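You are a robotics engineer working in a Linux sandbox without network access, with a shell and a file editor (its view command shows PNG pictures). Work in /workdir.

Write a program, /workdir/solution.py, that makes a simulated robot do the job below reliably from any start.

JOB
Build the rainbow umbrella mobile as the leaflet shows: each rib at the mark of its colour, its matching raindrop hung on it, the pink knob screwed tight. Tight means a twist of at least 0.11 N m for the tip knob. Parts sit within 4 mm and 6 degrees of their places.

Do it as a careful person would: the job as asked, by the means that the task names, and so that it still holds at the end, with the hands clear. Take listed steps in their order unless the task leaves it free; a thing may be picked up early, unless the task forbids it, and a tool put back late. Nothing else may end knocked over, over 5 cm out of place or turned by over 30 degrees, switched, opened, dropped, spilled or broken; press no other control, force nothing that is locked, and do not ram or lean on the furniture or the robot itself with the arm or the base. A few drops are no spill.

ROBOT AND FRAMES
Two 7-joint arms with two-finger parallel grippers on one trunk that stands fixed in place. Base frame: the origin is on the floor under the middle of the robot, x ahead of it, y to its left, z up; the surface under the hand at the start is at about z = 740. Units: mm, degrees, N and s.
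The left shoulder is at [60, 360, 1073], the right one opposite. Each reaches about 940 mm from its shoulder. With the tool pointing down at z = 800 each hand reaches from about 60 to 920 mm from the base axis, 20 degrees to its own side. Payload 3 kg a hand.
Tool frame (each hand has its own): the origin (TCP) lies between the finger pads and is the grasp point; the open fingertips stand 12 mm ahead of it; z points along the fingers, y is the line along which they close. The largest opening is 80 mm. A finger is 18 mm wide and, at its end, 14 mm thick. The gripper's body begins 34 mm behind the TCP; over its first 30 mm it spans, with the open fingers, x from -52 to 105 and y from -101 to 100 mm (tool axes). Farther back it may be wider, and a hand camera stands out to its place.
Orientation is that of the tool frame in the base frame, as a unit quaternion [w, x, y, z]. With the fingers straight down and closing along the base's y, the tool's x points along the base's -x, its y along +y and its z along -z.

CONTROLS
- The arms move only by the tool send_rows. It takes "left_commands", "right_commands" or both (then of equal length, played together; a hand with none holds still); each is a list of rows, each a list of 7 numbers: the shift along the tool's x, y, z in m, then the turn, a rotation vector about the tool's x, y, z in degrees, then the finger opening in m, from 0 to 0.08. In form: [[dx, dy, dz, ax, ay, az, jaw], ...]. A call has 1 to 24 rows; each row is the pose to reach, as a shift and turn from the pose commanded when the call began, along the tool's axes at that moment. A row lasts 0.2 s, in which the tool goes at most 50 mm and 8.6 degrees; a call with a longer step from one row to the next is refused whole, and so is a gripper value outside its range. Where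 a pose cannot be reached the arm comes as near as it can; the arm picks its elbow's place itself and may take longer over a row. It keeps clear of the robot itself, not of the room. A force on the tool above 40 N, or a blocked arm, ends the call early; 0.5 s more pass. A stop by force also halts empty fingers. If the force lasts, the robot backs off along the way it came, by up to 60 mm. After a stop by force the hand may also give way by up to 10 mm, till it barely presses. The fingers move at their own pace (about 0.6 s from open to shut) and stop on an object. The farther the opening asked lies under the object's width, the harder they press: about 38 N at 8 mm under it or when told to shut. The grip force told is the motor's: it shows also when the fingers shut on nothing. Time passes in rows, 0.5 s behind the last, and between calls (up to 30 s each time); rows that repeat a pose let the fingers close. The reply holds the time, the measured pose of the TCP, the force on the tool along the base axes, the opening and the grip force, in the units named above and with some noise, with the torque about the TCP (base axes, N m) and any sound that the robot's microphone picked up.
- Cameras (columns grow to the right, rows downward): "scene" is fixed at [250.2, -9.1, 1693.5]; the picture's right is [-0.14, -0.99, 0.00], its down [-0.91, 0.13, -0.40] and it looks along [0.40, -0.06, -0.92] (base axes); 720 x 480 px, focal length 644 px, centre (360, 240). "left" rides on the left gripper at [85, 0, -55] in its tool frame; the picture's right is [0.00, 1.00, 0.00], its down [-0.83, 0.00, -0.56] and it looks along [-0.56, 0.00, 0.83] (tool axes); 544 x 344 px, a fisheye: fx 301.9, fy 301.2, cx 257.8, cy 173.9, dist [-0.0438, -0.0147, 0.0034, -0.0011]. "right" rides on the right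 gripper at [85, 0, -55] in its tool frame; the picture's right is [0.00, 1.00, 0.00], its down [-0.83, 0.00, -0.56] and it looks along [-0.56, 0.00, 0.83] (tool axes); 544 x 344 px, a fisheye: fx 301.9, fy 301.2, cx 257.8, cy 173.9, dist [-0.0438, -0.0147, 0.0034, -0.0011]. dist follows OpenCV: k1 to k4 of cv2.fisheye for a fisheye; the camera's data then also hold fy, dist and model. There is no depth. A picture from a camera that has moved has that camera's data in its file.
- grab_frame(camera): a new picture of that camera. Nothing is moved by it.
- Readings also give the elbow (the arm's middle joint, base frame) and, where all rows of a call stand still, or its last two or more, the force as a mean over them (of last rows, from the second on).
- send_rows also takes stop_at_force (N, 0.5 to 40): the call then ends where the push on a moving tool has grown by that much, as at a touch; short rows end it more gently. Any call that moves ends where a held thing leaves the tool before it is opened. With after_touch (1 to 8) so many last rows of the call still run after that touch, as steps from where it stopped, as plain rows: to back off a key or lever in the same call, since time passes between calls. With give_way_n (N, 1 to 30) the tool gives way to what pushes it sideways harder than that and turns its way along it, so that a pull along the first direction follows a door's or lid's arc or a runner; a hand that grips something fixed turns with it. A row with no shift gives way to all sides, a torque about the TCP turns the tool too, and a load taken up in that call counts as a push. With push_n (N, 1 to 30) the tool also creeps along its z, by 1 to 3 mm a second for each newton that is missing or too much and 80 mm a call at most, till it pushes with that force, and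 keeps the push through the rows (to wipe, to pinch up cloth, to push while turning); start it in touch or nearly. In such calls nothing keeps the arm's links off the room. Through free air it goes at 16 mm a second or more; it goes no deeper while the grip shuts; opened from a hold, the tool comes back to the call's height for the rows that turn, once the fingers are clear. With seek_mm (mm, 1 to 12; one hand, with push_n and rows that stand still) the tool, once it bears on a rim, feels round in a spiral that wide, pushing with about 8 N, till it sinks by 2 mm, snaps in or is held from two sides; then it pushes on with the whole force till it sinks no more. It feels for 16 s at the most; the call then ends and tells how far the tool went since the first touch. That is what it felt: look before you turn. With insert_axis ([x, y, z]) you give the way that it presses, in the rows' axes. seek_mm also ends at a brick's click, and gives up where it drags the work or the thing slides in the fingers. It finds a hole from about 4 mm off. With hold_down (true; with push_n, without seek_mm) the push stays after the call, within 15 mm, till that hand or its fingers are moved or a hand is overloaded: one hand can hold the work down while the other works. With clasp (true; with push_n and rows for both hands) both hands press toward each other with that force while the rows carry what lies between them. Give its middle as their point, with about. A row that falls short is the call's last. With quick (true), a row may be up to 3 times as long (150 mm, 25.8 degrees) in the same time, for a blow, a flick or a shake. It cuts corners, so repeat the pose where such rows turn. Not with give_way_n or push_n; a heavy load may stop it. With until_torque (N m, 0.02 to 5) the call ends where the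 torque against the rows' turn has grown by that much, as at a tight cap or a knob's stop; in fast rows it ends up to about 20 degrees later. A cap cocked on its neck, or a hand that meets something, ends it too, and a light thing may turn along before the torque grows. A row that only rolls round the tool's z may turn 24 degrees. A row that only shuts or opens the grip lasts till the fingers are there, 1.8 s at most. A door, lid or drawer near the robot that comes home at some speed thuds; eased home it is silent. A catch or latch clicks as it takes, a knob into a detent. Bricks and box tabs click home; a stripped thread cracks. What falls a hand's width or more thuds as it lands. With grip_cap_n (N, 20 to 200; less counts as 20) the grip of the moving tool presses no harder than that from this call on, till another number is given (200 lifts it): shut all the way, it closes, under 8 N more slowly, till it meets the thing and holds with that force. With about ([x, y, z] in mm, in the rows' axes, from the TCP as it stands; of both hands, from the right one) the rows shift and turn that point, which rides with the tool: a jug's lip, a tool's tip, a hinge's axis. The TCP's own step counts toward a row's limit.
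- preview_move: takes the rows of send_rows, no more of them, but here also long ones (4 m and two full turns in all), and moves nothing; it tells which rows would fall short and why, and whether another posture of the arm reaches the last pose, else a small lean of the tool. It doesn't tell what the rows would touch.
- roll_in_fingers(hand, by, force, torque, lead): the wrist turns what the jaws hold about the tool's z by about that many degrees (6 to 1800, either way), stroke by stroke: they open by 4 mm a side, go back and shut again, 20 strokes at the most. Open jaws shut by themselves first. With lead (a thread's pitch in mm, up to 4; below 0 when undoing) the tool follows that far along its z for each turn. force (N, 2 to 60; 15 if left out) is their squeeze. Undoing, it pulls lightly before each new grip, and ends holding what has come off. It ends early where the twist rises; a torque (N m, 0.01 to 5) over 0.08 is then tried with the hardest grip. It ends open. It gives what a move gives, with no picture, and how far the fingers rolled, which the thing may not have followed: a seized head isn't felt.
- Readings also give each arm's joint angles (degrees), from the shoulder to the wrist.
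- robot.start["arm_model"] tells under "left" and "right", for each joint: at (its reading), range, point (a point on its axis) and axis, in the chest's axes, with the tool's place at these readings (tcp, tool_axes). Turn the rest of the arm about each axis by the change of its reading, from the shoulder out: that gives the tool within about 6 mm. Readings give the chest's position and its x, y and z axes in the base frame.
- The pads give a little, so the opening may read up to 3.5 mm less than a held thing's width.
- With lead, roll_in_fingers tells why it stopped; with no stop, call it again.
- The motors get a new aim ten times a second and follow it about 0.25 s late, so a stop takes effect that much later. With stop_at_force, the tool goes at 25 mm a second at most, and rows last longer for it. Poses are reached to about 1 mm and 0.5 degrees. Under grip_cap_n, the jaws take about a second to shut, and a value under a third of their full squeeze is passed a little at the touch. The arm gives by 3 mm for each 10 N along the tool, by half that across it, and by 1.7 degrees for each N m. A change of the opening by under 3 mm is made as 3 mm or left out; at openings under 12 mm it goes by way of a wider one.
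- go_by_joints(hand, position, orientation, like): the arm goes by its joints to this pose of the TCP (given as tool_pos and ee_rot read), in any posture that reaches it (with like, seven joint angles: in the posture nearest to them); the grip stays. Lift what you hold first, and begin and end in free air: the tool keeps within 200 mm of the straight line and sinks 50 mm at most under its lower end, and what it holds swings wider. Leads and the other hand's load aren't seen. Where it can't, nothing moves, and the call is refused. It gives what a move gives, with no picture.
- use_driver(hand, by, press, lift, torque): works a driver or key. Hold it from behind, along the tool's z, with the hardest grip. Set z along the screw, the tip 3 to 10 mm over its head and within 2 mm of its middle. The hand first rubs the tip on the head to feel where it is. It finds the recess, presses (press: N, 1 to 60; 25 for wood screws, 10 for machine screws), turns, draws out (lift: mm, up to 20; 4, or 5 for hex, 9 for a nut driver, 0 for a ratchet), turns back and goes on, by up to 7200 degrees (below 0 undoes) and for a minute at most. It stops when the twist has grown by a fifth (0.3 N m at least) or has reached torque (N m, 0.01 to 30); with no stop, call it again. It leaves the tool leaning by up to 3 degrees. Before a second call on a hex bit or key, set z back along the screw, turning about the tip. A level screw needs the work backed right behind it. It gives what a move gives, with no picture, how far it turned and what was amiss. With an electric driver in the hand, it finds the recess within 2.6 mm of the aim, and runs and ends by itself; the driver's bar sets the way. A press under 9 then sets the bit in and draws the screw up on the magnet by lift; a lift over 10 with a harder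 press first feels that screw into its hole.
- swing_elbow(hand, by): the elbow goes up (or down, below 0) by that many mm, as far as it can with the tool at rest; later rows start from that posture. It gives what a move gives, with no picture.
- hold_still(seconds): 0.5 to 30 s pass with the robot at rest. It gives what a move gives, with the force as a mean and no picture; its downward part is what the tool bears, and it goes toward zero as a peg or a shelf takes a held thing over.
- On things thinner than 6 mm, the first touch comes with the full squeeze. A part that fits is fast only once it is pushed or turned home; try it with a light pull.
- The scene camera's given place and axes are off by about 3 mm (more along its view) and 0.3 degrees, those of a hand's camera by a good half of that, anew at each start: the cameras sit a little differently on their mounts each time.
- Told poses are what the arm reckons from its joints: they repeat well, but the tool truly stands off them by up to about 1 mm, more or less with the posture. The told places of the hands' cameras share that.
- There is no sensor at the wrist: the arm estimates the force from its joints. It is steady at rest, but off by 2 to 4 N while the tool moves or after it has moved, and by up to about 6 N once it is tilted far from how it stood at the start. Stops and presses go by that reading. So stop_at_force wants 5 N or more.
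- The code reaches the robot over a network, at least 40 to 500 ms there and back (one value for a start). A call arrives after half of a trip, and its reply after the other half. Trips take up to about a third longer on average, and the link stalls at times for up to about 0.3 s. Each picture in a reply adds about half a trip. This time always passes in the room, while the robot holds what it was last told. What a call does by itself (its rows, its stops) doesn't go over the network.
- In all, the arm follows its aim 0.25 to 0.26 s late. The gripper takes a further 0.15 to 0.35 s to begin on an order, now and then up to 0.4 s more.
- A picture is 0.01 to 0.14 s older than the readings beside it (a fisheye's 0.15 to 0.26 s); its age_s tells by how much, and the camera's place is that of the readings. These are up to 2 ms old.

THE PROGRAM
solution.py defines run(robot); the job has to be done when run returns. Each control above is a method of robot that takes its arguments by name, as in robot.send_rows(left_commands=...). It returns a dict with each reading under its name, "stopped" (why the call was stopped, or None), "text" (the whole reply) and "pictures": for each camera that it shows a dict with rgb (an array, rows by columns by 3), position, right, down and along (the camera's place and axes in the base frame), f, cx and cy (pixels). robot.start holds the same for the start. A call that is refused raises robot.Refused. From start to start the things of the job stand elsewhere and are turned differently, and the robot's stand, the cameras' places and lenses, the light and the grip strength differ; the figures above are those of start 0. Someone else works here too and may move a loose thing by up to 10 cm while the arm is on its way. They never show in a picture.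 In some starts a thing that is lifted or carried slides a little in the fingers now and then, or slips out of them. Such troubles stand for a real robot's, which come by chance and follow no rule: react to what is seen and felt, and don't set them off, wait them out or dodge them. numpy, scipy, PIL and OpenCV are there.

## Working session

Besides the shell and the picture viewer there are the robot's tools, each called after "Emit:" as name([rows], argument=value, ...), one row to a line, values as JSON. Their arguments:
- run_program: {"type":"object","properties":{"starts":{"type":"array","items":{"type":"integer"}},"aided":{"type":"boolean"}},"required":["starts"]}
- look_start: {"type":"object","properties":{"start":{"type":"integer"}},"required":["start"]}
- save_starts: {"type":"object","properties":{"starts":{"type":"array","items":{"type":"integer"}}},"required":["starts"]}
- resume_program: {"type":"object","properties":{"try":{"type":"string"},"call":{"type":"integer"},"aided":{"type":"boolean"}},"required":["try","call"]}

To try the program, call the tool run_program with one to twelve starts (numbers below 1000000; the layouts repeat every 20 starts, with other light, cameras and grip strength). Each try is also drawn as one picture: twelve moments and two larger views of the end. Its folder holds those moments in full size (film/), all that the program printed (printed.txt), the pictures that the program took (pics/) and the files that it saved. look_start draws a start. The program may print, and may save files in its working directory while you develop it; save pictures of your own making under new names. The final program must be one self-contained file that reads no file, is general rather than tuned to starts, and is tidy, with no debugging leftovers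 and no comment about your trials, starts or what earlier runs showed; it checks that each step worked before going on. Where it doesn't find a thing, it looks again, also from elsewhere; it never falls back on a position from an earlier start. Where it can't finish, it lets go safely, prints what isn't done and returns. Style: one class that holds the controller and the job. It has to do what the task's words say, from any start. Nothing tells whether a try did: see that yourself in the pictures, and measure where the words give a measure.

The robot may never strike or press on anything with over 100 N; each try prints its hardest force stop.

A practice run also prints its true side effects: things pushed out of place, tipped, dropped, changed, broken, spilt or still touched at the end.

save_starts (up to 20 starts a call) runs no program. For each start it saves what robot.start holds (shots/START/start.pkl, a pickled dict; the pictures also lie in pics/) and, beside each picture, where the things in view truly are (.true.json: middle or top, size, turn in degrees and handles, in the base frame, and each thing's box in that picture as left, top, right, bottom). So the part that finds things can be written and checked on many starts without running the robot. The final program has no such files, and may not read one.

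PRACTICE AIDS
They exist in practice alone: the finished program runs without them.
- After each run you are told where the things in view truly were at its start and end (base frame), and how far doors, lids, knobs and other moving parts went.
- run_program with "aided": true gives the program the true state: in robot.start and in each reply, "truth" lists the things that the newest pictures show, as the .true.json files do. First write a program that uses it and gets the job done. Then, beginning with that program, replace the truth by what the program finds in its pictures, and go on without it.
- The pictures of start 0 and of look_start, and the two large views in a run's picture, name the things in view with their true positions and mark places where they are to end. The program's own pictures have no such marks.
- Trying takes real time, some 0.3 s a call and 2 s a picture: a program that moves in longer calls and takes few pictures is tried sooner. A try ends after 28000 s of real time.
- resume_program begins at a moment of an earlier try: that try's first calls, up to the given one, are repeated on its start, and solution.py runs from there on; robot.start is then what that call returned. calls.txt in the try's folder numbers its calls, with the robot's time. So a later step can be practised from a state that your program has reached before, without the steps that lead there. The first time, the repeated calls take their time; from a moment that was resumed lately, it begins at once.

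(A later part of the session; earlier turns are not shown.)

```bash
cd /workdir; sed -n 420,760p src/3_job.py
```

```text
    def overview(self):
        """Pictures of the whole table from both hands, from other places each time."""
        views, aside = [], shift(*[(0, 0), (45, -50), (-40, 45)][self.overviews % 3])
        self.overviews += 1
        for hand, y in (("left", 110.0), ("right", -230.0)):
            self.park(OTHER[hand])
            self.opening[hand] = 0.0 if hand in self.held else 80.0
            own = []
            for x, tilt in ((540.0, 0.0), (620.0, 28.0)):
                self.travel(hand, aside @ shift(x, y, 1060.0) @ turn(y=tilt) @ DOWN)
                own.append(self.look(hand))
            if hand not in self.mount:
                self.calibrate(hand, own)
            views += own
        return views

    def views_round(self, place):
        """Pictures of a place from several sides."""
        hand = min(HANDS, key=lambda hand: (hand in self.held, norm(spot(place)[:2] - SHOULDER[hand])))
        self.park(OTHER[hand])
        self.opening[hand] = 0.0 if hand in self.held else 80.0
        views = []
        for angle in (-120.0, -40.0, 40.0, 120.0):
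            pose = shift(*spot(place)[:2], 965.0) @ turn(z=self.wrist(hand, place) + angle) @ shift(x=-40.0) @ DOWN
            if self.strain(hand, pose) < 1.0:
                self.travel(hand, self.over(hand, pose))
                views.append(self.look(hand))
        return views

    def search(self, name):
        """Looks for a lost thing round its last place, then all over the table."""
        def find_near(least):
            views = self.views_round(self.pose(name))
            return views and self.find(views, name, least)

        if name in self.lost:
            self.racked.discard(name)
            if not (find_near(0.55) or self.find(self.overview(), name, 0.35) and find_near(0.45)):
                raise Trouble(f"the {name} was not found")
            self.lost.remove(name)

    def see_stand(self, view):
        """Makes sure of the stand's pose, last by its hub alone, as the ribs have play."""
        self.set_pose("stand", upright(self.pose("stand"), HUB_TOP))
        if not (self.locate([view], "stand", [3, 3, 0.3, 0.1, 0.1, 2], 0.5, reaches=(9, 6, 4, 2.5, 2))
                or self.find([view], "stand", 0.35)):
            raise Trouble("the stand is not to be seen", "stand")
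        pose, share, found = self.match([view], ["stand"], [1, 1, 0.3, 0.1, 0.1, 1], reaches=(3, 2, 2))
        if share > 0.6 and found > 20:
            self.set_pose("stand", pose)

    def see_rib(self, views, name):
        """Finds how a mounted rib sits in its slot."""
        guess = slot_pose(self.pose("stand"), self.things[name]["tone"]) @ turn(y=SAG)
        if not self.locate(views, name, [1, 1, 1, 2, 3, 2], 0.55, guess=guess, reaches=(12, 8, 5, 3, 2, 2)):
            raise Trouble(f"the {name} is not to be seen in its slot", name)

    def survey(self, _):
        views = self.overview()
        for kind in FLAT:
            if not self.find_rack(views, kind):
                raise Trouble(f"the {kind}s were not found")
        x, left, right = self.pose("rib rack")[0, 3], self.pose("rib rack")[1, 3], self.pose("raindrop rack")[1, 3]
        self.area = ((GRID > (x - 200.0, right - 290.0)) & (GRID < (x + 280.0, left + 200.0))).all(2)
        for name in ("stand", "ring", "knob"):
            if not self.find(views, name):
                raise Trouble(f"the {name} was not found")
        y = (left + right) / 2 - 2.0
        reached = [SHOULDER[hand][0] + np.sqrt(farthest ** 2 - (y - SHOULDER[hand][1]) ** 2)
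                   for hand, farthest in (("left", 726.0), ("right", 595.0))]
        self.site = shift(min(x - 50.0, *reached), y, HUB_TOP)
        self.vacated["right"] = shift(z=12.0) @ self.free_place("ring") @ DOWN

    # -------------------------------------------------------------- picking up and setting down

    def astray(self, name):
        return kind_of(name) in FLAT and name not in self.racked

    def grips(self, name):
        if self.astray(name):
            return [plumb(grip, self.pose(name)) for grip in GRIPS[kind_of(name)] + SPARE_GRIPS[kind_of(name)]]
        if name != "stand":
            return GRIPS[kind_of(name)]
        if "knob" in self.mounted:
            return round_grips(KNOB_SEAT + 16.0, 25.0)
        if len(self.mounted) > 1:
            return round_grips((KNOB_SEAT if "ring" in self.mounted else RING_SEAT) + 14.0, 5.0)
        return round_grips(48.0, 14.0)

    def access(self, hands, grip, tool, points):
        """For each of the hands that gets at this pose of the tool, how well it does."""
        if tool[2, 3] < TABLE + 12.4 or self.overreach(tool) > 100.0:
            return {}
        hands = [hand for hand in hands
                 if self.strain(hand, tool) < 1.0 and apart(tool, self.rest(OTHER[hand])) > 220.0]
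        gap = 10.0 * bool(hands)
        for pose in (shift(z=4.0 * by_edge(grip.tool)) @ tool,
                     *(shift(z=height) @ tool @ shift(z=-50.0) for height in (30.0, 60.0, 90.0, 120.0))):
            if gap > 1.5:
                gap = min(gap, room(pose, grip.width + grip.spare, points))
        merit = gap - min(self.overreach(tool), 20.0) - 0.05 * self.overreach(tool) - 1.5 * lean(tool)
        return {hand: merit - self.strain(hand, tool) for hand in hands if gap > 1.5}

    def best_grip(self, name, hands=HANDS, goal=None, worst=LAY):
        """The hand and the grip that suit best, also at `goal`; None if there are none."""
        grips, points, options = self.grips(name), self.surroundings(name), []
        for rank, grip in enumerate(grips):
            tool = self.pose(name) @ grip.tool
            merits = self.access(hands if grip.use <= worst else [], grip, tool, points)
            for hand in merits if goal is None else self.access(merits, grip, goal @ grip.tool, points):
                fitter = OTHER[hand] if grip.use == PASS else hand
                cost = 70.0 * grip.use or 1.5 * lean(grip.tool) * (lean(grip.tool) > 10.0)
                cost += 40.0 * abs(grip.tool[1, 1]) * by_edge(grip.tool)
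                cost += 40.0 * (fitter != FITTER.get(kind_of(name), fitter)) + 25.0 * self.tried[name, hand, rank]
                cost += 0.002 * abs(self.yaw(hand, tool) - self.yaw(hand, self.tool(hand)))
                options.append((merits[hand] - cost, rank, hand))
        if not options:
            return None
        _, rank, hand = max(options)
        return hand, rank

    def would_do(self, moved, pose, test):
        """Whether a thing would stand free at another pose, and `test()` hold."""
        before = self.pose(moved)
        self.set_pose(moved, shift(z=6.0) @ pose)
        free = KDTree(self.surroundings(moved)).query(self.skin(self.body(moved)))[0].min() > 5.5
        self.set_pose(moved, pose)
        result = free and test()
        self.set_pose(moved, before)
        return result

    def make_way(self, name):
        """Moves the stand aside, between the racks, so that a part near it can be taken."""
        stand, middle = self.pose("stand"), shift(self.pose("rib rack")[0, 3], self.site[1, 3], HUB_TOP)
        places = [shift(x, y) @ middle @ turn(z=bearing(stand[:3, 0]))
                  for x in (-130, -85, -40, 0, 45) for y in (-50, 0, 45, 85)]
        for worst in (PASS, LAY):
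            for place in sorted(places, key=lambda place: apart(place, stand)):
                if apart(place, self.pose(name)) > apart(stand, self.pose(name)) + 20.0 \
                        and all(self.best_grip("stand", [hand], place) for hand in HANDS) \
                        and self.would_do("stand", place, lambda: self.best_grip(name, worst=worst)):
                    self.move_stand(place)
                    raise Trouble(f"the stand was in the way of the {name}", name)

    def lay_out(self, hand):
        """Puts a part that can't be used as it is held on a rack, turned so that it can be taken better."""
        name, grip = self.held[hand]
        tool = self.vacated[hand]
        start = levelled(tool @ inv(grip), spot(tool @ TIPS)) if by_edge(grip) else tool @ inv(grip)
        skin = np.vstack([carry(start, self.things[name]["shape"]["skin"]), carry(tool, (0, 0, 12))])
        foot = shift(*((skin.min(0) + skin.max(0)) / 2)[:2], skin[:, 2].min())
        for angle in sorted(range(-180, 180, 30), key=abs):
            for rack in (kind_of(name), *FLAT):
                for x in (0.0, -55.0, 55.0):
                    motion = shift(x, 0.0, 2.5) @ shift(*spot(self.pose(rack + " rack"))) @ turn(z=angle) @ inv(foot)
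                    if self.access([hand], self.grip[hand], motion @ tool, self.surroundings(name)) \
                            and self.would_do(name, motion @ start, lambda: self.best_grip(name, worst=PASS)):
                        self.set_down(hand, shift(z=-2.0) @ motion @ tool)
                        raise Trouble(f"the {name} had to be laid out", name)
        self.set_down(hand, self.vacated[hand])
        raise Blocked(f"there is no room to lay out the {name}", name)

    def see_before_grip(self, view, name):
        """Finds a thing from close by; tells whether it is where it was thought to be."""
        before, seen = self.pose(name), True
        if name == "stand":
            self.see_stand(view)
        elif name in ("ring", "knob"):
            seen = self.locate([view], name, [3, 3, 0.3, 0.1, 0.1, 0.1]) or self.find([view], name)
        elif name in self.racked:
            row = [name] + sorted(key for key in self.racked - {name} if kind_of(key) == kind_of(name))
            pose, share, _ = self.match([view], row, [2, 2, 1, 0.1, 0.1, 0.5])
            seen = self.locate([view], name, [0.5, 0.5, 0.3, 1, 1, 1], guess=pose if share > 0.5 else None,
                               reaches=(3, 2, 2))
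        else:
            seen = self.locate([view], name, [0.7, 0.7, 0.7, 0.5, 0.5, 0.5], 0.45, reaches=(10, 6, 4, 2, 2))
        if not seen:
            raise Trouble(f"the {name} is not to be seen", name)
        return apart(before, self.pose(name)) < 8.0

    def shut_on(self, hand, name, grip):
        self.set_fingers(hand, 0.0)
        if abs(self.width(hand) - grip.width) > 2.5 + 0.03 * grip.width:
            raise Trouble(f"the {name} is not between the fingers", name)
        self.grip[hand] = grip
        self.hold(hand, name)

    def take(self, name, hands, goal):
        """Looks at a thing from close by and grips it; gives the hand."""
        astray = self.astray(name)
        for _ in range(3):
            choice = self.best_grip(name, hands, goal)
            if choice is None:
                if name != "stand":
                    self.make_way(name)
                raise Blocked(f"there is no way to take the {name}", name)
            hand, grip = choice[0], self.grips(name)[choice[1]]
            self.park(OTHER[hand])
            self.opening[hand] = grip.width + grip.spare
            self.tried[(name, *choice)] += astray
            self.travel(hand, self.pose(name) @ grip.tool @ shift(z=-50.0), **(GENTLY if astray else {}))
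            if self.see_before_grip(self.look(hand), name):
                break
        else:
            raise Trouble(f"the {name} does not stay put")
        tool = self.pose(name) @ grip.tool
        if by_edge(grip.tool):
            self.move(hand, tool @ shift(z=-8.0), **GENTLY)
            self.move(hand, tool @ shift(z=8.0), speed=8.0, stop_at_force=7.0)
        elif not self.move(hand, tool, **GENTLY):
            raise Trouble(f"the fingers met something at the {name}", name)
        self.shut_on(hand, name, grip)
        if name != "stand":
            self.vacated[hand] = self.tool(hand)
        if kind_of(name) in FLAT:
            self.racked.discard(name)
            self.rise(hand, 25.0)
        return hand

    def hand_over(self, hand):
        """Passes a flat part to the other hand, both leaning alike; gives that hand."""
        (name, own), other = self.held[hand], OTHER[hand]
        pose, axis = shift(*spot(self.site)[:2], 1040.0), own[:3, 2]
        pose[:3, :3] = Rotation.align_vectors([(0, -SIDE[hand], 0), (0, 0, -1)],
                                              unit(np.array([axis + (0, 0, 1), axis - (0, 0, 1)])))[0].as_matrix()
        self.travel(hand, pose @ shift(*-spot(own)) @ own)
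        grip = min(GRIPS[kind_of(name)], key=lambda grip: lean(grip.tool) - 5.0 * grip.tool[:3, 0] @ axis
                   + self.strain(other, self.pose(name) @ grip.tool))
        self.opening[other] = 26.0
        self.travel(other, self.pose(name) @ grip.tool @ shift(z=-50.0))
        if not self.locate([self.look(other)], name, [2, 2, 2, 3, 3, 3], 0.4, reaches=(20, 12, 8, 5, 3, 2)):
            raise Trouble(f"the {name} is not to be made out in the fingers")
        self.hold(hand, name)
        self.go(other, self.pose(name) @ grip.tool, **GENTLY)
        self.shut_on(other, name, grip)
        self.release(hand, self.width(hand) + 14.0)
        self.rise(hand, 60.0)
        return other

    def pick(self, name, hands=HANDS, goal=None):
        """Gets a thing into a hand, held as it is needed; gives that hand."""
        self.search(name)
        hand, unsure = self.holder(name), self.astray(name)
        if hand and name in ("ring", "knob"):
            self.set_down(hand, self.vacated[hand])
        hand = self.holder(name) or self.take(name, hands, goal)
        self.park(OTHER[hand])
        if self.grip[hand].use == LAY:
            self.lay_out(hand)
        if self.grip[hand].use == PASS:
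            hand = self.hand_over(hand)
        if unsure:
            self.gauge(hand)
        return hand

    def set_down(self, hand, tool):
        """Lowers the held part till it stands, with the tool at about this pose, and lets go."""
        name = self.held[hand][0]
        self.travel(hand, self.over(hand, tool))
        self.move(hand, shift(z=-1.0) @ tool, **GENTLY)
        self.release(hand, self.width(hand) + 14.0)
        if name in ("ring", "knob"):
            self.set_pose(name, upright(self.pose(name), TABLE))

    def free_place(self, name):
        """A place for a round part beyond the raindrops' rack, away from the other one."""
        other = self.pose("ring" if name == "knob" else "knob")
        places = [shift(x, -125.0, -RACK_HEIGHT) @ upright(self.pose("raindrop rack"), TABLE + RACK_HEIGHT)
                  for x in (-60.0, 60.0)]
        return max(places, key=lambda place: min(apart(place, other), 100.0))

    def move_stand(self, goal):
        """Carries the stand just above the table."""
        hand = self.pick("stand", [hand for hand in HANDS if hand not in self.held], goal)
        self.go(hand, shift(z=7.0) @ self.tool(hand), speed=25.0)
        self.move(hand, self.tool_for(hand, shift(z=7.0) @ goal), speed=25.0, stop_at_force=10.0)
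        self.go(hand, shift(z=-7.5) @ self.tool(hand), speed=15.0)
        self.release(hand, self.width(hand) + 24.0)
        self.rise(hand, 60.0)
        self.see_stand(self.look(hand))

    def stand_error(self):
        """The turn that the stand lacks for the left wrist to reach all slots; None if it stands well."""
        stand = self.pose("stand")
        error = (self.wrist("left", self.site) - bearing(stand[:3, 0])) % SECTOR - SECTOR / 2
        error *= len(self.mounted) < 8
        return None if apart(stand, self.site) < 18.0 and abs(error) < 9.0 else error

    def set_stand(self, _=None):
        self.search("stand")
        for _ in range(3):
            if self.stand_error() is None:
                return
            self.move_stand(self.site @ turn(z=bearing(self.pose("stand")[:3, 0]) + self.stand_error()))
        raise Trouble("the stand does not get to its place")

    def pick_for_stand(self, name):
        """Gets a part into a hand and the stand back to its place; gives the hand."""
        if name in self.racked:
            self.set_stand()
        hand = self.pick(name)
        self.set_stand()
        self.park(OTHER[hand])
        return hand

    def face(self, hand, place):
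        """Turns the stand, where need be, so that the hand can bring its part to `place()` on it."""
        stand, tool = self.pose("stand"), self.tool_for(hand, place())
        for steps in (0, 1, -1, 2, -2, 3, -3) * (hand != FITTER[kind_of(self.held[hand][0])]):
            goal = stand @ turn(z=steps * SECTOR)
            if self.strain(hand, goal @ inv(stand) @ tool) < 0.93:
                if steps:
                    self.move_stand(goal)
                    self.park(OTHER[hand])
                return

    def clear_site(self, name):
        """Sets the ring or the knob aside where it would end under the ribs or in the stand's way."""
        start = spot(self.pose("stand"))
        way = [shift(*(start + part * (spot(self.site) - start))) for part in np.linspace(0, 1, 9)]
        if self.holder(name) or apart(self.pose(name), self.site) < ELBOW_ROOM \
                or min(apart(self.pose(name), pose) for pose in way) < 92.0:
            hand = self.pick(name, ["right"])
            self.set_down(hand, shift(*spot(self.free_place(name))[:2], self.vacated[hand][2, 3])
                          @ turn(z=90.0) @ DOWN)

    # -------------------------------------------------------------- what is in the hand

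    def check_grip(self, hand, view, play):
        """Tells whether the held part sits in the fingers as it did, a flat one to within `play`."""
        name, tool = self.held[hand][0], self.tool(hand)
        if name in ("ring", "knob"):
            item = {**self.things[name], "shape": hole_shape() if name == "ring" else SHAPES[name]}
            motion, share, _ = fit([view], [item], [4, 1, 0.2, 0.2, 6 if name == "knob" else 0.2, 0.1],
                                   reaches=(12, 8, 4, 2, 2), frame=tool)
            step = untwist(inv(tool) @ motion @ tool)
            return share > 0.3 and abs(step[0]) < (5.5 if name == "ring" else 3.0) and abs(step[4]) < 5.0
        step = far_end_shift(view, self.things[name])
        return step is not None and norm(step) < play and abs(self.width(hand) - self.squeezed[hand]) < 0.5

    def trim_grip(self, hand, view):
```

```bash
cd /workdir; sed -n 760,1060p src/3_job.py
```

```text
    def trim_grip(self, hand, view):
        """Corrects where a flat part is thought to sit in the fingers by its far end."""
        name = self.held[hand][0]
        step = far_end_shift(view, self.things[name]) if kind_of(name) in FLAT else None
        if step is not None:
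            self.set_pose(name, shift(*step) @ self.pose(name))
            self.hold(hand, name)

    def gauge(self, hand):
        """Shows a flat part that has slid in the fingers to the other hand's camera."""
        name, other, side = self.held[hand][0], OTHER[hand], SIDE[hand]
        station = shift(self.site[0, 3], self.site[1, 3] + 120.0 * side, 1020.0)
        self.park(other)
        self.travel(hand, station @ DOWN)
        self.travel(other, station @ shift(-15.0, -165.0 * side, 75.0) @ turn(z=90.0 * side) @ turn(y=-34) @ DOWN)
        view, tool = self.look(other), self.tool(hand)
        self.park(other)
        matches = [self.match([view], [name], [8, 0.8, 8, 0.3, 15, 0.3], tool @ turn(y=angle) @ inv(self.held[hand][1]),
                              frame=tool, reaches=(12, 8, 5, 3, 2)) for angle in range(-40, 41, 10)]
        pose, share, _ = max(matches, key=lambda match: match[2])
        if share < 0.55:
            raise Trouble(f"the {name} is not to be made out in the fingers")
        self.set_pose(name, pose)
        self.hold(hand, name)
        self.trim_grip(hand, self.look(hand))

    def bring(self, hand, way, rib=None):
        """Brings the held part down along the poses `way()`, which move with the stand or a rib."""
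        name = self.held[hand][0]
        for play in (1.7, 2.0, 2.5):
            self.travel(hand, self.over(hand, self.tool_for(hand, way()[0])))
            high = self.look(hand)
            self.see_stand(high)
            if self.stand_error() is not None:
                raise Trouble("the stand has been moved")
            if self.check_grip(hand, high, play + 1.0):
                if rib:
                    self.see_rib([high], rib)
                self.go(hand, *(self.tool_for(hand, pose) for pose in way()))
                low = self.look(hand)
                if rib:
                    self.see_rib([high, low], rib)
                else:
                    self.see_stand(low)
                if self.check_grip(hand, low, play):
                    self.trim_grip(hand, low)
                    return
            if name in ("ring", "knob"):
                break
            self.gauge(hand)
        raise Trouble(f"the {name} slid in the fingers")

    def insert(self, hand, seat, depth):
        """Lowers the held part `depth` into its seat, feeling its way on a rim; tells whether it is in."""
        name, enough = self.held[hand][0], seat[2, 3] + depth / 2
        self.settle(hand, shift(z=depth + 5.0) @ seat)
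        self.slide(hand, shift(z=-2.0) @ seat, speed=6.0, stop_at_force=7.0)
        if self.pose(name)[2, 3] > enough:
            self.send(hand, [self.tool(hand)] * 4, push_n=10.0, seek_mm=4.0,
                      insert_axis=(-self.tool(hand)[2, :3]).tolist())
        return self.pose(name)[2, 3] <= enough

    def is_fast(self, hand):
        """Tries the held part with a light pull."""
        before = self.tool(hand)
        fast = not self.move(hand, shift(z=9.0) @ before, speed=6.0, stop_at_force=6.0)
        if fast:
            self.go(hand, before, speed=6.0)
        return fast

    # -------------------------------------------------------------- the leaflet's steps

    def between_ribs(self, hand, height):
        """The tool over the hub, with its camera looking between two ribs."""
        stand = upright(self.pose("stand"), HUB_TOP + height)
        return stand @ turn(z=round((self.wrist(hand, stand) - bearing(stand[:3, 0])) / SECTOR) * SECTOR) @ DOWN

    def on_axis(self, hand, height):
        """The pose for a held round part over the hub."""
        tool = self.between_ribs(hand, height)
        return upright(tool, tool[2, 3]) @ turn(z=-bearing(self.held[hand][1][:3, 0]))

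    def mount_rib(self, name):
        def slot():
            return slot_pose(self.pose("stand"), self.things[name]["tone"])

        hand = self.pick_for_stand(name)
        self.face(hand, slot)
        self.bring(hand, lambda: [slot() @ shift(12.0, 7.0, 40.0)])
        if not self.insert(hand, slot(), TAB_DEPTH):
            raise Trouble(f"the {name} did not go in")
        self.release(hand, 16.0)
        self.rise(hand, 60.0)
        self.go(hand, self.tool(hand) @ shift(y=-45.0))
        view = self.look(hand)
        self.see_stand(view)
        self.see_rib([view], name)
        self.mounted.append(name)

    def put_ring(self, name):
        hand = self.pick_for_stand(name)
        self.bring(hand, lambda: [self.on_axis(hand, STUD_TOP + 25.0)])
        if not self.insert(hand, self.on_axis(hand, RING_SEAT), STUD_TOP - RING_SEAT):
            raise Trouble("the ring did not go over the stud")
        self.release(hand, 50.0)
        self.rise(hand, 50.0)
        view = self.look(hand)
        self.see_stand(view)
        if not self.locate([view], name, [1, 1, 1, 2, 2, 0.1], 0.3, guess=self.pose("stand") @ shift(z=RING_SEAT)):
            raise Trouble("the ring does not lie on the ribs", name)
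        self.mounted.append(name)

    def start_knob(self, name):
        hand = self.pick_for_stand(name)
        self.bring(hand, lambda: [self.on_axis(hand, STUD_TOP + 25.0)])
        if not (self.insert(hand, self.on_axis(hand, STUD_TOP - 3.0), 3.0) or self.is_fast(hand)):
            raise Trouble("the knob did not take on the stud")
        del self.held[hand]
        self.call("roll_in_fingers", hand=hand, by=360, force=15.0, lead=PITCH)
        self.see_knob(hand)
        self.mounted.append(name)

    def see_knob(self, hand):
        """Lets go of the knob and looks at it; gives how far the stand has turned along."""
        before, height = self.pose("stand"), self.pose("knob")[2, 3] - HUB_TOP
        self.set_fingers(hand, 42.0)
        self.rise(hand, 45.0)
        self.roll(hand, SIDE[hand] * (self.readings[hand + "_joint angles"][6] - WRIST_MIDDLE))
        self.straighten(hand)
        self.go(hand, self.between_ribs(hand, KNOB_SEAT + 62.0))
        view = self.look(hand)
        self.see_stand(view)
        if not self.locate([view], "knob", [1, 1, 3, 0.5, 0.5, 0.1], 0.35, reaches=(10, 6, 4, 2, 2),
                           guess=self.pose("stand") @ shift(z=height)):
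            raise Trouble("the knob is not on the stud", "knob")
        return -untwist(inv(before) @ self.pose("stand"))[5]

    def tighten_knob(self, name):
        """Runs the knob home, then turns on till the whole stand turns along, which takes well over TIGHT."""
        hand, home = min(HANDS, key=lambda hand: apart(self.tool(hand), self.site)), False
        self.opening[hand] = 42.0
        for _ in range(10):
            grip = self.between_ribs(hand, KNOB_SEAT + (16.5 if home else 18.0))
            if apart(self.tool(hand), grip) > 8.0:
                self.travel(hand, shift(z=45.0) @ grip)
            self.go(hand, shift(z=45.0) @ grip)
            self.go(hand, grip, **GENTLY)
            if home:
                self.set_fingers(hand, 0.0)
                self.roll(hand, 60.0)
                if self.see_knob(hand) > 20.0 and self.pose(name)[2, 3] < HUB_TOP + KNOB_SEAT + 2.5:
                    return
                home = False
            else:
                reply = self.call("roll_in_fingers", hand=hand, by=720, force=15.0, torque=2 * TIGHT, lead=PITCH)
                home = abs(self.see_knob(hand)) > 15.0 or reply["stopped"]
        raise Trouble("the knob does not get tight")

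    def hook(self, hand, name, out, up, tilt=DROP_LEAN):
        """A pose for a raindrop by its notch, with the face outward that suits the wrist."""
        grip = self.held[hand][1] if hand in self.held else GRIPS["raindrop"][0].tool
        poses = [self.pose(rib_of(name)) @ NOTCH @ shift(out, 0.0, up) @ turn(y=tilt) @ turn(z=side)
                 for side in (-90, 90)]
        return min(poses, key=lambda pose: abs(self.yaw(hand, pose @ grip) - self.wrist(hand, self.pose("stand"))))

    def off_notch(self, name):
        return spot(inv(self.pose(rib_of(name)) @ NOTCH) @ self.pose(name))

    def askew(self, name):
        """The angle by which a hanging raindrop is not square to its rib's slot."""
        pose = inv(slot_pose(self.pose("stand"), self.things[name]["tone"])) @ self.pose(name)
        return min(norm(untwist(pose @ turn(z=side))[3:]) for side in (-90, 90))

    def thread(self, name):
        """Brings a raindrop's hole over the hook's tip and into the notch; gives the hand that holds it."""
        hand, rib = self.pick_for_stand(name), rib_of(name)
        self.face(hand, lambda: self.hook(hand, name, 24.0, 4.0))
        self.bring(hand, lambda: [self.hook(hand, name, 32.0, 12.0, 0.0), self.hook(hand, name, 24.0, 4.0)], rib)
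        self.settle(hand, self.hook(hand, name, 19.0, 3.8))
        way = [shift(*(spot(self.hook(hand, name, *point)) - spot(self.pose(name)))) @ self.tool(hand)
               for point in ((13.0, 3.8), (10.0, 7.5), (0.0, 7.0))]
        self.move(hand, *way, speed=7.0, stop_at_force=7.0)
        self.locate([self.look(hand)], rib, [4, 0.5, 0.3, 0.2, 0.2, 0.5], reaches=(20, 10, 5, 3, 2))
        if abs(self.off_notch(name)[0]) > 2.5:
            self.go(hand, shift(*self.pose(rib)[:3, 0] * 28.0) @ self.tool(hand), speed=12.0)
            raise Trouble(f"the {name} did not go over its hook")
        return hand

    def take_hanging(self, name):
        """Grips a raindrop on its hook, drawing its tip away from the rib; gives the hand that holds it."""
        hand, grip = FITTER["raindrop"], GRIPS["raindrop"][0].tool
        self.park(OTHER[hand])
        self.opening[hand] = 16.0
        self.travel(hand, self.hook(hand, name, 0.0, 0.0) @ grip @ shift(z=-40.0))
        view = self.look(hand)
        self.see_stand(view)
        self.see_rib([view], rib_of(name))
        if not self.locate([view], name, [2, 2, 2, 5, 5, 5]):
            raise Trouble(f"the {name} does not hang on its rib", name)
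        out = self.off_notch(name)[0]
        self.go(hand, self.hook(hand, name, out - 6.0, 10.0) @ grip, **GENTLY)
        self.set_fingers(hand, 12.0)
        self.move(hand, self.hook(hand, name, out, 0.0) @ grip, speed=12.0, stop_at_force=8.0)
        self.set_pose(name, self.tool(hand) @ inv(grip))
        self.shut_on(hand, name, GRIPS["raindrop"][0])
        self.slide(hand, self.hook(hand, name, 0.0, 3.0), speed=8.0, stop_at_force=7.0)
        return hand

    def hang_raindrop(self, name):
        self.search("stand")
        self.search(name)
        on_hook = not self.holder(name) and norm(self.off_notch(name)) < 7.0
        hand = self.take_hanging(name) if on_hook else self.thread(name)
        hanging = self.hook(hand, name, 0.0, 0.0)
        self.slide(hand, self.hook(hand, name, -1.5, -0.7), speed=8.0, stop_at_force=7.0)
        self.release(hand, 12.0)
        self.opening[hand] = 22.0
        self.rise(hand, 40.0)
        if not self.locate([self.look(hand)], name, [2, 2, 2, 5, 5, 5], guess=upright(hanging, hanging[2, 3])):
            raise Trouble(f"the {name} does not hang on its rib", name)
        if self.askew(name) > ASKEW:
            raise Trouble(f"the {name} hangs askew")
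        self.mounted.append(name)

    def inspect(self, _):
        """Looks the mobile over from all sides and hangs anew the raindrops that have been disturbed."""
        views = self.views_round(self.pose("stand"))
        self.see_stand(views[0])
        amiss = [name for name in RAINDROPS
                 if not self.locate(views, name, [2, 2, 2, 5, 5, 5], 0.5) or self.askew(name) > ASKEW + 1.0]
        if amiss:
            self.mounted = [name for name in self.mounted if name not in amiss]
            self.stage(self.hang_raindrop, list(amiss))
            raise Trouble(f"not in place: {', '.join(amiss)}")

    def leave(self, _):
        """Sets down what is still held and takes the hands away."""
        for hand in sorted(HANDS, key=lambda hand: hand in self.held):
            if hand in self.held:
                self.set_down(hand, self.vacated[hand])
            self.park(hand)

    # -------------------------------------------------------------- the whole

    def recover(self):
        """Gets the hands clear after a step that did not work."""
        for hand in HANDS:
            if self.holder("stand") == hand:
                self.lost.add(self.held.pop(hand)[0])
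            if self.over(hand, self.tool(hand))[2, 3] > self.tool(hand)[2, 3] + 3.0:
                if hand not in self.held:
                    self.set_fingers(hand, min(self.width(hand) + 8.0, 80.0))
                self.move(hand, self.tool(hand) @ shift(z=-30.0), speed=40.0)
                self.move(hand, self.over(hand, self.tool(hand)), speed=60.0)

    def attempt(self, step, name):
        """Does a step, anew where it goes wrong; tells whether it worked."""
        for _ in range(TRIES):
            try:
                if self.troubled:
                    self.recover()
                self.troubled = False
                step(name)
                return True
            except (Trouble, self.robot.Refused) as trouble:
                print(f"{name}: {trouble}")
                self.troubled = True
                self.lost.update({getattr(trouble, "missing", None)} - {None})
                if isinstance(trouble, Blocked):
                    break
        return False

    def stage(self, step, names):
        """Does a step for each name, putting off those that can't be done yet; strikes out those done."""
        while names:
            for name in names:
                if self.attempt(step, name):
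                    names.remove(name)
                    break
                if self.held:
                    return False
            else:
                return False
        return True

    def run(self):
        stages = [(self.survey, ["table"]), (self.clear_site, ["knob", "ring"]),
                  (self.set_stand, ["stand"]), (self.mount_rib, list(RIBS)),
                  (self.put_ring, ["ring"]), (self.start_knob, ["knob"]), (self.tighten_knob, ["knob"]),
                  (self.hang_raindrop, list(RAINDROPS)), (self.inspect, ["mobile"])]
        all(self.stage(step, names) for step, names in stages)
        self.attempt(self.leave, "hands")
        for step, names in stages:
            if names:
                print(f"not done: {step.__name__.replace('_', ' ')} ({', '.join(names)})")


def run(robot):
    MobileBuilder(robot).run()
```

```bash
cd /workdir; cat src/2_vision.py
```

```text
# ------------------------------------------------------------------ pictures
# A view is a white-balanced picture with its lens and the poses of its camera and its hand.
# A thing is a dict with a shape, a pose and a tone (a colour's index, PINK or DARK).

CAMERA = shift(85.0, 0.0, -54.65) @ turn(y=-34.25) @ turn(z=90.0)      # in the tool frame


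def thing(form, pose, tone=None):
    return {"shape": form, "pose": pose, "tone": tone}


def project(view, points):
    """Pixel places of points in a fisheye picture."""
    x, y, z = np.moveaxis(carry(inv(view["pose"]), points), -1, 0)
    radius = np.maximum(np.hypot(x, y), 1e-9)
    angle = np.minimum(np.arctan2(radius, z), 1.3)
    scale = angle * np.polyval([*view["dist"][::-1], 1.0], angle ** 2) / radius
    return np.stack([x * scale, y * scale], -1) * view["focal"] + view["centre"]


def in_picture(view, pixels, border=4):
    size = np.array(view["rgb"].shape[1::-1])
    return ((pixels > border) & (pixels < size - 1 - border)).all(-1) \
        & (norm(pixels - view["centre"], axis=-1) < 292)


def sample(image, pixels, how=cv2.INTER_LINEAR):
    return cv2.remap(image, pixels.astype(np.float32), None, how, borderMode=cv2.BORDER_REPLICATE)


def hidden(points, eye, things):
    """Which points lie behind the solids of these things, seen from `eye`."""
    behind = np.zeros(len(points), bool)
    for item in things:
        for pose, low, high, cells in item["shape"]["solids"]:
            back = inv(item["pose"] @ pose)
            start, end = carry(back, points), carry(back, eye)
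            if np.all((end > low) & (end < high)):
                continue
            ray = end - start + 1e-9
            a, b = (low - start) / ray, (high - start) / ray
            enter = np.maximum(np.minimum(a, b).max(1), 0.0)
            leave = np.minimum(np.maximum(a, b).min(1), 1.0)
            hit = np.flatnonzero((enter < leave) & ~behind)
            if cells is not None and len(hit):
                parts = np.linspace(enter[hit], leave[hit], 14, axis=1)[..., None]
                inside = start[hit, None] + parts * ray[hit, None]
                index = np.round((inside - low) * 4).astype(int)
                hit = hit[cells[index[..., 2], index[..., 0]].any(1)]
            behind[hit] = True
    return behind


def hue_and_saturation(rgb):
    hsv = cv2.cvtColor(np.clip(rgb, 1.0, None).astype(np.float32), cv2.COLOR_RGB2HSV)
    return hsv[..., 0], hsv[..., 1]


def likeness(rgb, tone):
    """From 0 to 1: how well colours match the hue of a tone."""
    hue, saturation = hue_and_saturation(rgb)
    width = np.array([16.0, 11.0, 13.0, 35.0, 25.0, 22.0, 28.0, 22.0])[tone]
    return np.exp(-(wrap(hue - HUES[tone]) / width) ** 2) * np.clip((saturation - 0.12) / 0.25, 0, 1)


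def white_balance(rgb):
    """The colour of the bright, nearly grey and unclipped part of a picture."""
    pixels = cv2.GaussianBlur(rgb.astype(np.float32), (0, 0), 1.0).reshape(-1, 3)
    pixels = pixels[(pixels.max(1) < 250) & (pixels.min(1) > 0.65 * pixels.max(1))]
    pixels = pixels[pixels.min(1) >= np.percentile(pixels.min(1), 60)]
    return np.median(pixels / pixels.mean(1, keepdims=True), 0)


# ------------------------------------------------------------------ fitting outlines

def match_edges(view, item, reach, others):
    """Looks for a thing's outline within `reach` pixels of where its pose puts it.

    Gives the outline's visible points, the pixels by which each moves across the edge for a mm,
    the distance to the edge found and that edge's weight (0 where there is none).
    """
    form, pose, eye = item["shape"], item["pose"], spot(view["pose"])
    edges = form["edges"] @ pose[:3, :3].T
    edges[:, 0] += spot(pose)
    sight = eye - edges[:, 0]
    keep = (edges[:, 2] * sight).sum(1) * (edges[:, 3] * sight).sum(1) < 0
    keep &= in_picture(view, project(view, edges[:, 0]))
    keep[keep] = ~hidden(edges[keep, 0] + 0.35 * unit(edges[keep, 4]), eye, [item, *others])
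    points, tones = edges[keep, 0], np.broadcast_to(form.get("tones", item["tone"]), len(keep))[keep]
    if not len(points):
        return points, points, np.zeros(0), np.zeros(0)
    pixels = project(view, points)
    slope = np.stack([project(view, points + 0.1 * axis) - pixels for axis in np.eye(3)], 2) * 10
    ahead = unit(np.einsum("nij,nj->ni", slope, edges[keep, 1]))
    across = ahead[:, ::-1] * [1, -1]
    across *= np.sign(np.einsum("ni,nij,nj->n", across, slope, edges[keep, 4]))[:, None]

    steps = np.arange(-reach - 2.0, reach + 2.01, 0.5)
    line = pixels[:, None] + steps[:, None] * across[:, None]
    profile = np.mean([sample(view["rgb"], line + k * ahead[:, None], cv2.INTER_CUBIC)
                       for k in (-0.8, 0.0, 0.8)], 0)
    strength = norm(profile[:, 4:-1] - profile[:, 1:-4], axis=2)
    strength = (strength[:, 1:] + strength[:, :-1]) / 2
    inner, outer = profile[:, :-6], profile[:, 6:]
    dark, tint = (tones == DARK)[:, None], np.minimum(tones, PINK)[:, None]
    darker = (outer.sum(2) - inner.sum(2)) / np.maximum(outer.sum(2), 30.0)
    fitting = np.where(dark, np.clip(2.5 * darker, 0, 1),
                       np.clip(likeness(inner, tint) - 0.8 * likeness(outer, tint), 0, 1))[:, 1:-1]
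    before, here, after = strength[:, :-2], strength[:, 1:-1], strength[:, 2:]
    steps = steps[4:-4]
    score = np.sqrt(here) * fitting * ((here >= before) & (here > after) & (here > 7) & (fitting > 0.15))
    best = (score * (1 - 0.5 * (steps / reach) ** 2)).argmax(1)
    at = np.arange(len(best)), best
    bend = np.minimum(before[at] - 2 * here[at] + after[at], -1e-6)
    offset = steps[best] + np.clip(0.25 * (before[at] - after[at]) / bend, -0.25, 0.25)
    return points, np.einsum("ni,nij->nj", across, slope), offset, np.minimum(score[at] / 3.5, 1.0)


def fit(views, items, slack, others=(), reaches=(6, 4, 2.5, 2), frame=None):
    """Moves things as one body till their outlines lie on the edges in the views.

    `slack` tells how far off the six coordinates of `frame` (else of the first thing) may be.
    Gives the motion in the base frame, the share of the outline found and the points found.
    """
    frame = items[0]["pose"] if frame is None else frame
    stiffness = np.diag(1.0 / np.square(slack))
    step, motion, share, found = np.zeros(6), np.eye(4), 0.0, 0
    for reach in reaches:
        moved = [{**item, "pose": motion @ item["pose"]} for item in items]
        matches = [match_edges(view, item, reach,
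                               [*view["hands"], *others, *(m for m in moved if m is not item)])
                   for view in views for item in moved]
        points, slopes, offsets, weights = (np.concatenate(part) for part in zip(*matches))
        if np.count_nonzero(weights) < 8:
            return motion, 0.0, 0
        now = motion @ frame
        rows = np.hstack([slopes @ now[:3, :3],
                          np.radians(np.cross(points - spot(now), slopes) @ now[:3, :3])])
        change = np.zeros(6)
        for scale in np.geomspace(reach, max(0.5, reach / 4), 8):
            weight = weights / (1 + ((offsets - rows @ change) / scale) ** 2) ** 2
            change = np.linalg.solve(rows.T @ (rows * weight[:, None]) + stiffness,
                                     rows.T @ (weight * offsets) - stiffness @ step)
        step = untwist(twist(step) @ twist(change))
        motion = frame @ twist(step) @ inv(frame)
        found = np.count_nonzero((weights > 0) & (abs(offsets - rows @ change) < 1.0))
        share = found / len(points)
    return motion, share, found


def far_end_shift(view, item):
    """The shift that puts the far end of a held flat part where the hand's camera sees it, if it does."""
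    points, slopes, offsets, weights = match_edges(view, item, 9, [])
    across = abs(unit(slopes) @ view["tool"][:3, 1]) < 0.5
    rows = project(view, points)[:, 1]
    end = across & (rows < rows[across].min(initial=1000.0) + 1.5) & (weights > 0.2)
    if np.count_nonzero(end) < 3:
        return None
    return np.median(slopes[end] * (offsets[end] / norm(slopes[end], axis=1) ** 2)[:, None], 0)


# ------------------------------------------------------------------ searching the table

CELL = 2.0
GRID = np.stack(np.meshgrid(np.arange(280, 960, CELL), np.arange(-660, 420, CELL), indexing="ij"), -1)


def plan(view, height):
    """The picture laid out on a level plane, and where it shows that plane."""
    points = np.dstack([GRID, np.full(GRID.shape[:2], height)])
    pixels, sparse = project(view, points), points[2::4, 2::4]
    behind = hidden(sparse.reshape(-1, 3), spot(view["pose"]), view["hands"]).reshape(sparse.shape[:2])
    behind = cv2.resize(cv2.dilate(behind.astype(np.uint8), np.ones((3, 3))), GRID.shape[1::-1])
    return sample(view["rgb"], pixels), in_picture(view, pixels) & (behind == 0)


def paleness(views, height):
    """Near 0 where some view shows bare table, well below it on dark or coloured things."""
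    layers = []
    for view in views:
        rgb, seen = plan(view, height)
        level = np.log(np.maximum(rgb.min(2), 12.0))
        layers.append(np.where(seen, level - np.percentile(level[seen], 75), np.nan))
    return np.array(layers)


def stencil(mask):
    return (mask / mask.sum()).astype(np.float32)


def offsets_within(radius):
    return np.mgrid[-radius:radius + 1:CELL, -radius:radius + 1:CELL]


def smooth(image, kernel):
    return cv2.filter2D(image.astype(np.float32), -1, kernel.astype(np.float32))


def peaks(score, count, area=True, apart=30):
    """The cells with the highest scores, some way apart."""
    score, cells = np.where(area, score, -np.inf), []
    for _ in range(count):
        cells.append(np.unravel_index(score.argmax(), score.shape))
        score[norm(GRID - GRID[cells[-1]], axis=2) < apart] = -np.inf
    return cells


def rack_guesses(views, form):
    """Dark oblongs of a rack's size with pale table on all four sides."""
    pale = np.nan_to_num(np.fmax.reduce(paleness(views, TABLE + RACK_HEIGHT)), nan=-0.6)
    half, (x, y), scores = form["solids"][0][2], offsets_within(150), []
    yaws = np.arange(-18, 19, 3)
    for yaw in np.radians(yaws):
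        u, v = x * np.cos(yaw) + y * np.sin(yaw), y * np.cos(yaw) - x * np.sin(yaw)
        sides = []
        for a, b, length, width in ((u, v, half[0], half[1]), (v, u, half[1], half[0])):
            for sign in (-1, 1):
                band = (abs(b) < width) & (abs(sign * a - length) < 12)
                sides.append(smooth(pale, stencil(band & (sign * a > length))
                                    - stencil(band & (sign * a < length))))
        scores.append(np.mean(sides, 0) + np.min(sides, 0))
    return [shift(*GRID[cell], TABLE + RACK_HEIGHT) @ turn(z=yaws[np.argmax(scores, 0)[cell]])
            for cell in peaks(np.max(scores, 0), 3)]


def tone_maps(views, height):
    """For each tone, how well the views agree that there is something of it at this height."""
    total, count = 0.0, 0
    for view in views:
        rgb, seen = plan(view, height)
        total, count = total + seen * likeness(rgb, np.arange(8)[:, None, None]), count + seen
    return (total / np.maximum(count, min(2, len(views)))).astype(np.float32)


def pattern_guesses(probes, height, area):
    """Level poses that bring each probe (a map, x, y) onto a high value of its map."""
    best, yaws = np.full(GRID.shape[:2], -np.inf), np.zeros(GRID.shape[:2])
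    for yaw in range(0, 360, 5):
        score = sum(np.roll(layer, -np.int32(np.round(carry(turn(z=yaw), (x, y, 0))[:2] / CELL)), (0, 1))
                    for layer, x, y in probes)
        yaws[score > best] = yaw
        best = np.maximum(best, score)
    return [shift(*GRID[cell], height) @ turn(z=yaws[cell]) for cell in peaks(best, 4, area, 12)]


def stand_guesses(views, area, ribs):
    """Poses at which the hub's marks and the mounted ribs show their colours."""
    probes = []
    for height, radii in ((0, (100, 108)), (20, (50, 84)), (44, (20, 54))):
        maps = [cv2.GaussianBlur(layer, (0, 0), 1.0) for layer in tone_maps(views, HUB_TOP + height)]
        places = [(k, radius, 0) for k in ribs for radius in radii]
        places += [(k, 33, side) for k in range(7) for side in (-14, 14) if height == 0]
        probes += [(maps[k], *carry(turn(z=k * SECTOR + side), (radius, 0, 0))[:2])
                   for k, radius, side in places]
    return pattern_guesses(probes, HUB_TOP, area)


def ring_guesses(views, area):
    """Dark grey discs with pale table all round."""
    x, y = offsets_within(34)
    radius, angle = np.hypot(x, y), np.degrees(np.arctan2(y, x))
    pale = np.nan_to_num(np.fmax.reduce(paleness(views, TABLE + RING_HEIGHT / 2)), nan=-0.6)
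    round_it = [smooth(pale, stencil((abs(radius - 27) < 5) & (abs(wrap(angle - a)) < 30)))
                for a in range(0, 360, 60)]
    score = np.sort(round_it, 0)[1] - smooth(pale, stencil(abs(radius - 11) < 5))
    return [shift(*GRID[cell], TABLE) for cell in peaks(score, 8, area)]


def knob_guesses(views, area):
    """Pink blobs."""
    radius = np.hypot(*offsets_within(30))
    score = smooth(tone_maps(views, TABLE + 12)[PINK], stencil(radius < 11) - stencil(abs(radius - 25) < 4))
    return [shift(*GRID[cell], TABLE) for cell in peaks(score, 4, area)]


def face_tones(views, item, others):
    """How well the visible face of a flat part matches each of the seven colours."""
    outline = item["shape"]["skin"] * [1, 0, 1]
    middle = outline.mean(0) + [0, 0, 12]
    points, votes = carry(item["pose"], middle + 0.75 * (outline - middle)), []
    for view in views:
        pixels = project(view, points)
        seen = in_picture(view, pixels) & ~hidden(points, spot(view["pose"]), [*view["hands"], *others])
        if seen.any():
            votes.append(likeness(sample(view["rgb"], pixels[None, seen]), np.arange(7)[:, None]))
    return np.hstack(votes).mean(1) if votes else np.zeros(7)


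def tumbled_guesses(views, item, twins, area):
    """Poses, turned any way, in which a flat part covers the patches of its colour that aren't its twins'."""
    patches = []
    for view in views:
        strong = np.clip((hue_and_saturation(view["rgb"])[1] - 0.3) / 0.2, 0, 1)
        patch = 1.6 * np.minimum(1.5 * strong * likeness(view["rgb"], item["tone"]), 1.0) - 0.6
        for twin in twins:
            pixels = project(view, carry(twin["pose"], twin["shape"]["skin"]))
            hull = cv2.convexHull(np.int32(pixels))
            cv2.polylines(cv2.fillConvexPoly(patch, hull, 0.0), [hull], True, 0.0, 7)
        patches.append({**view, "rgb": patch.astype(np.float32)})
    _, low, _, cells = item["shape"]["solids"][0]
    z, x = np.nonzero(cells[10::20, 10::20])
    face = np.stack([low[0] + 2.5 + 5 * x, 0 * x, low[2] + 2.5 + 5 * z], 1)
    face = face[::len(face) // 120 + 1]
    middle = face.mean(0)

    def cover(turns, places, blur):
        points = np.einsum("nij,kj->nki", turns.as_matrix(), face - middle) + places[:, None]
        score = -0.05 * len(views) * np.maximum(TABLE - points[..., 2].min(1), 0.0)
        for view in patches:
            pixels = project(view, points)
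            values = sample(cv2.GaussianBlur(view["rgb"], (0, 0), blur), pixels) * in_picture(view, pixels)
            score += values.mean(1) * (0.1 + abs((turns.apply([0, 1, 0]) * unit(spot(view["pose"]) - places)).sum(1)))
        return score

    heights = TABLE + np.array([2.0, 20.0, 45.0, 80.0])
    blobs = [sum(cv2.GaussianBlur(np.maximum(values, 0) * seen, (0, 0), 5.0)
                 for values, seen in (plan(view, height) for view in patches)) for height in heights]
    chance, guesses = np.random.default_rng(0), []
    for cell in peaks(np.max(blobs, 0), 2, area, 50):
        start = np.r_[GRID[cell], heights[np.argmax(blobs, 0)[cell]]]
        turns = Rotation.from_quat(chance.normal(size=(2400, 4)))
        places = start + chance.normal(size=(2400, 3)) * 9.0
        for size, groups in zip(np.geomspace(12.0, 1.0, 10), (60, 60, 40, 30, 20, 15, 10, 8, 6, 4)):
            score = cover(turns, places, 0.5 + size / 4)
            kept = []
            for k in np.argsort(-score)[:600]:
                if len(kept) < groups and (not kept or (turns[kept] * turns[k].inv()).magnitude().min() > 0.4):
                    kept.append(k)
            parents = np.repeat(kept, 900 // len(kept))
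            noise = chance.normal(size=(len(parents), 6)) * size * (np.diff(parents, prepend=-1) == 0)[:, None]
            winners = turns[kept], places[kept]
            turns = Rotation.from_rotvec(noise[:, :3], degrees=True) * turns[parents]
            places = places[parents] + 0.5 * noise[:, 3:]
        guesses += [shift(*place) @ turn(*rotation.as_rotvec(degrees=True)) @ shift(*-middle)
                    for rotation, place in zip(*winners)]
    return guesses
```

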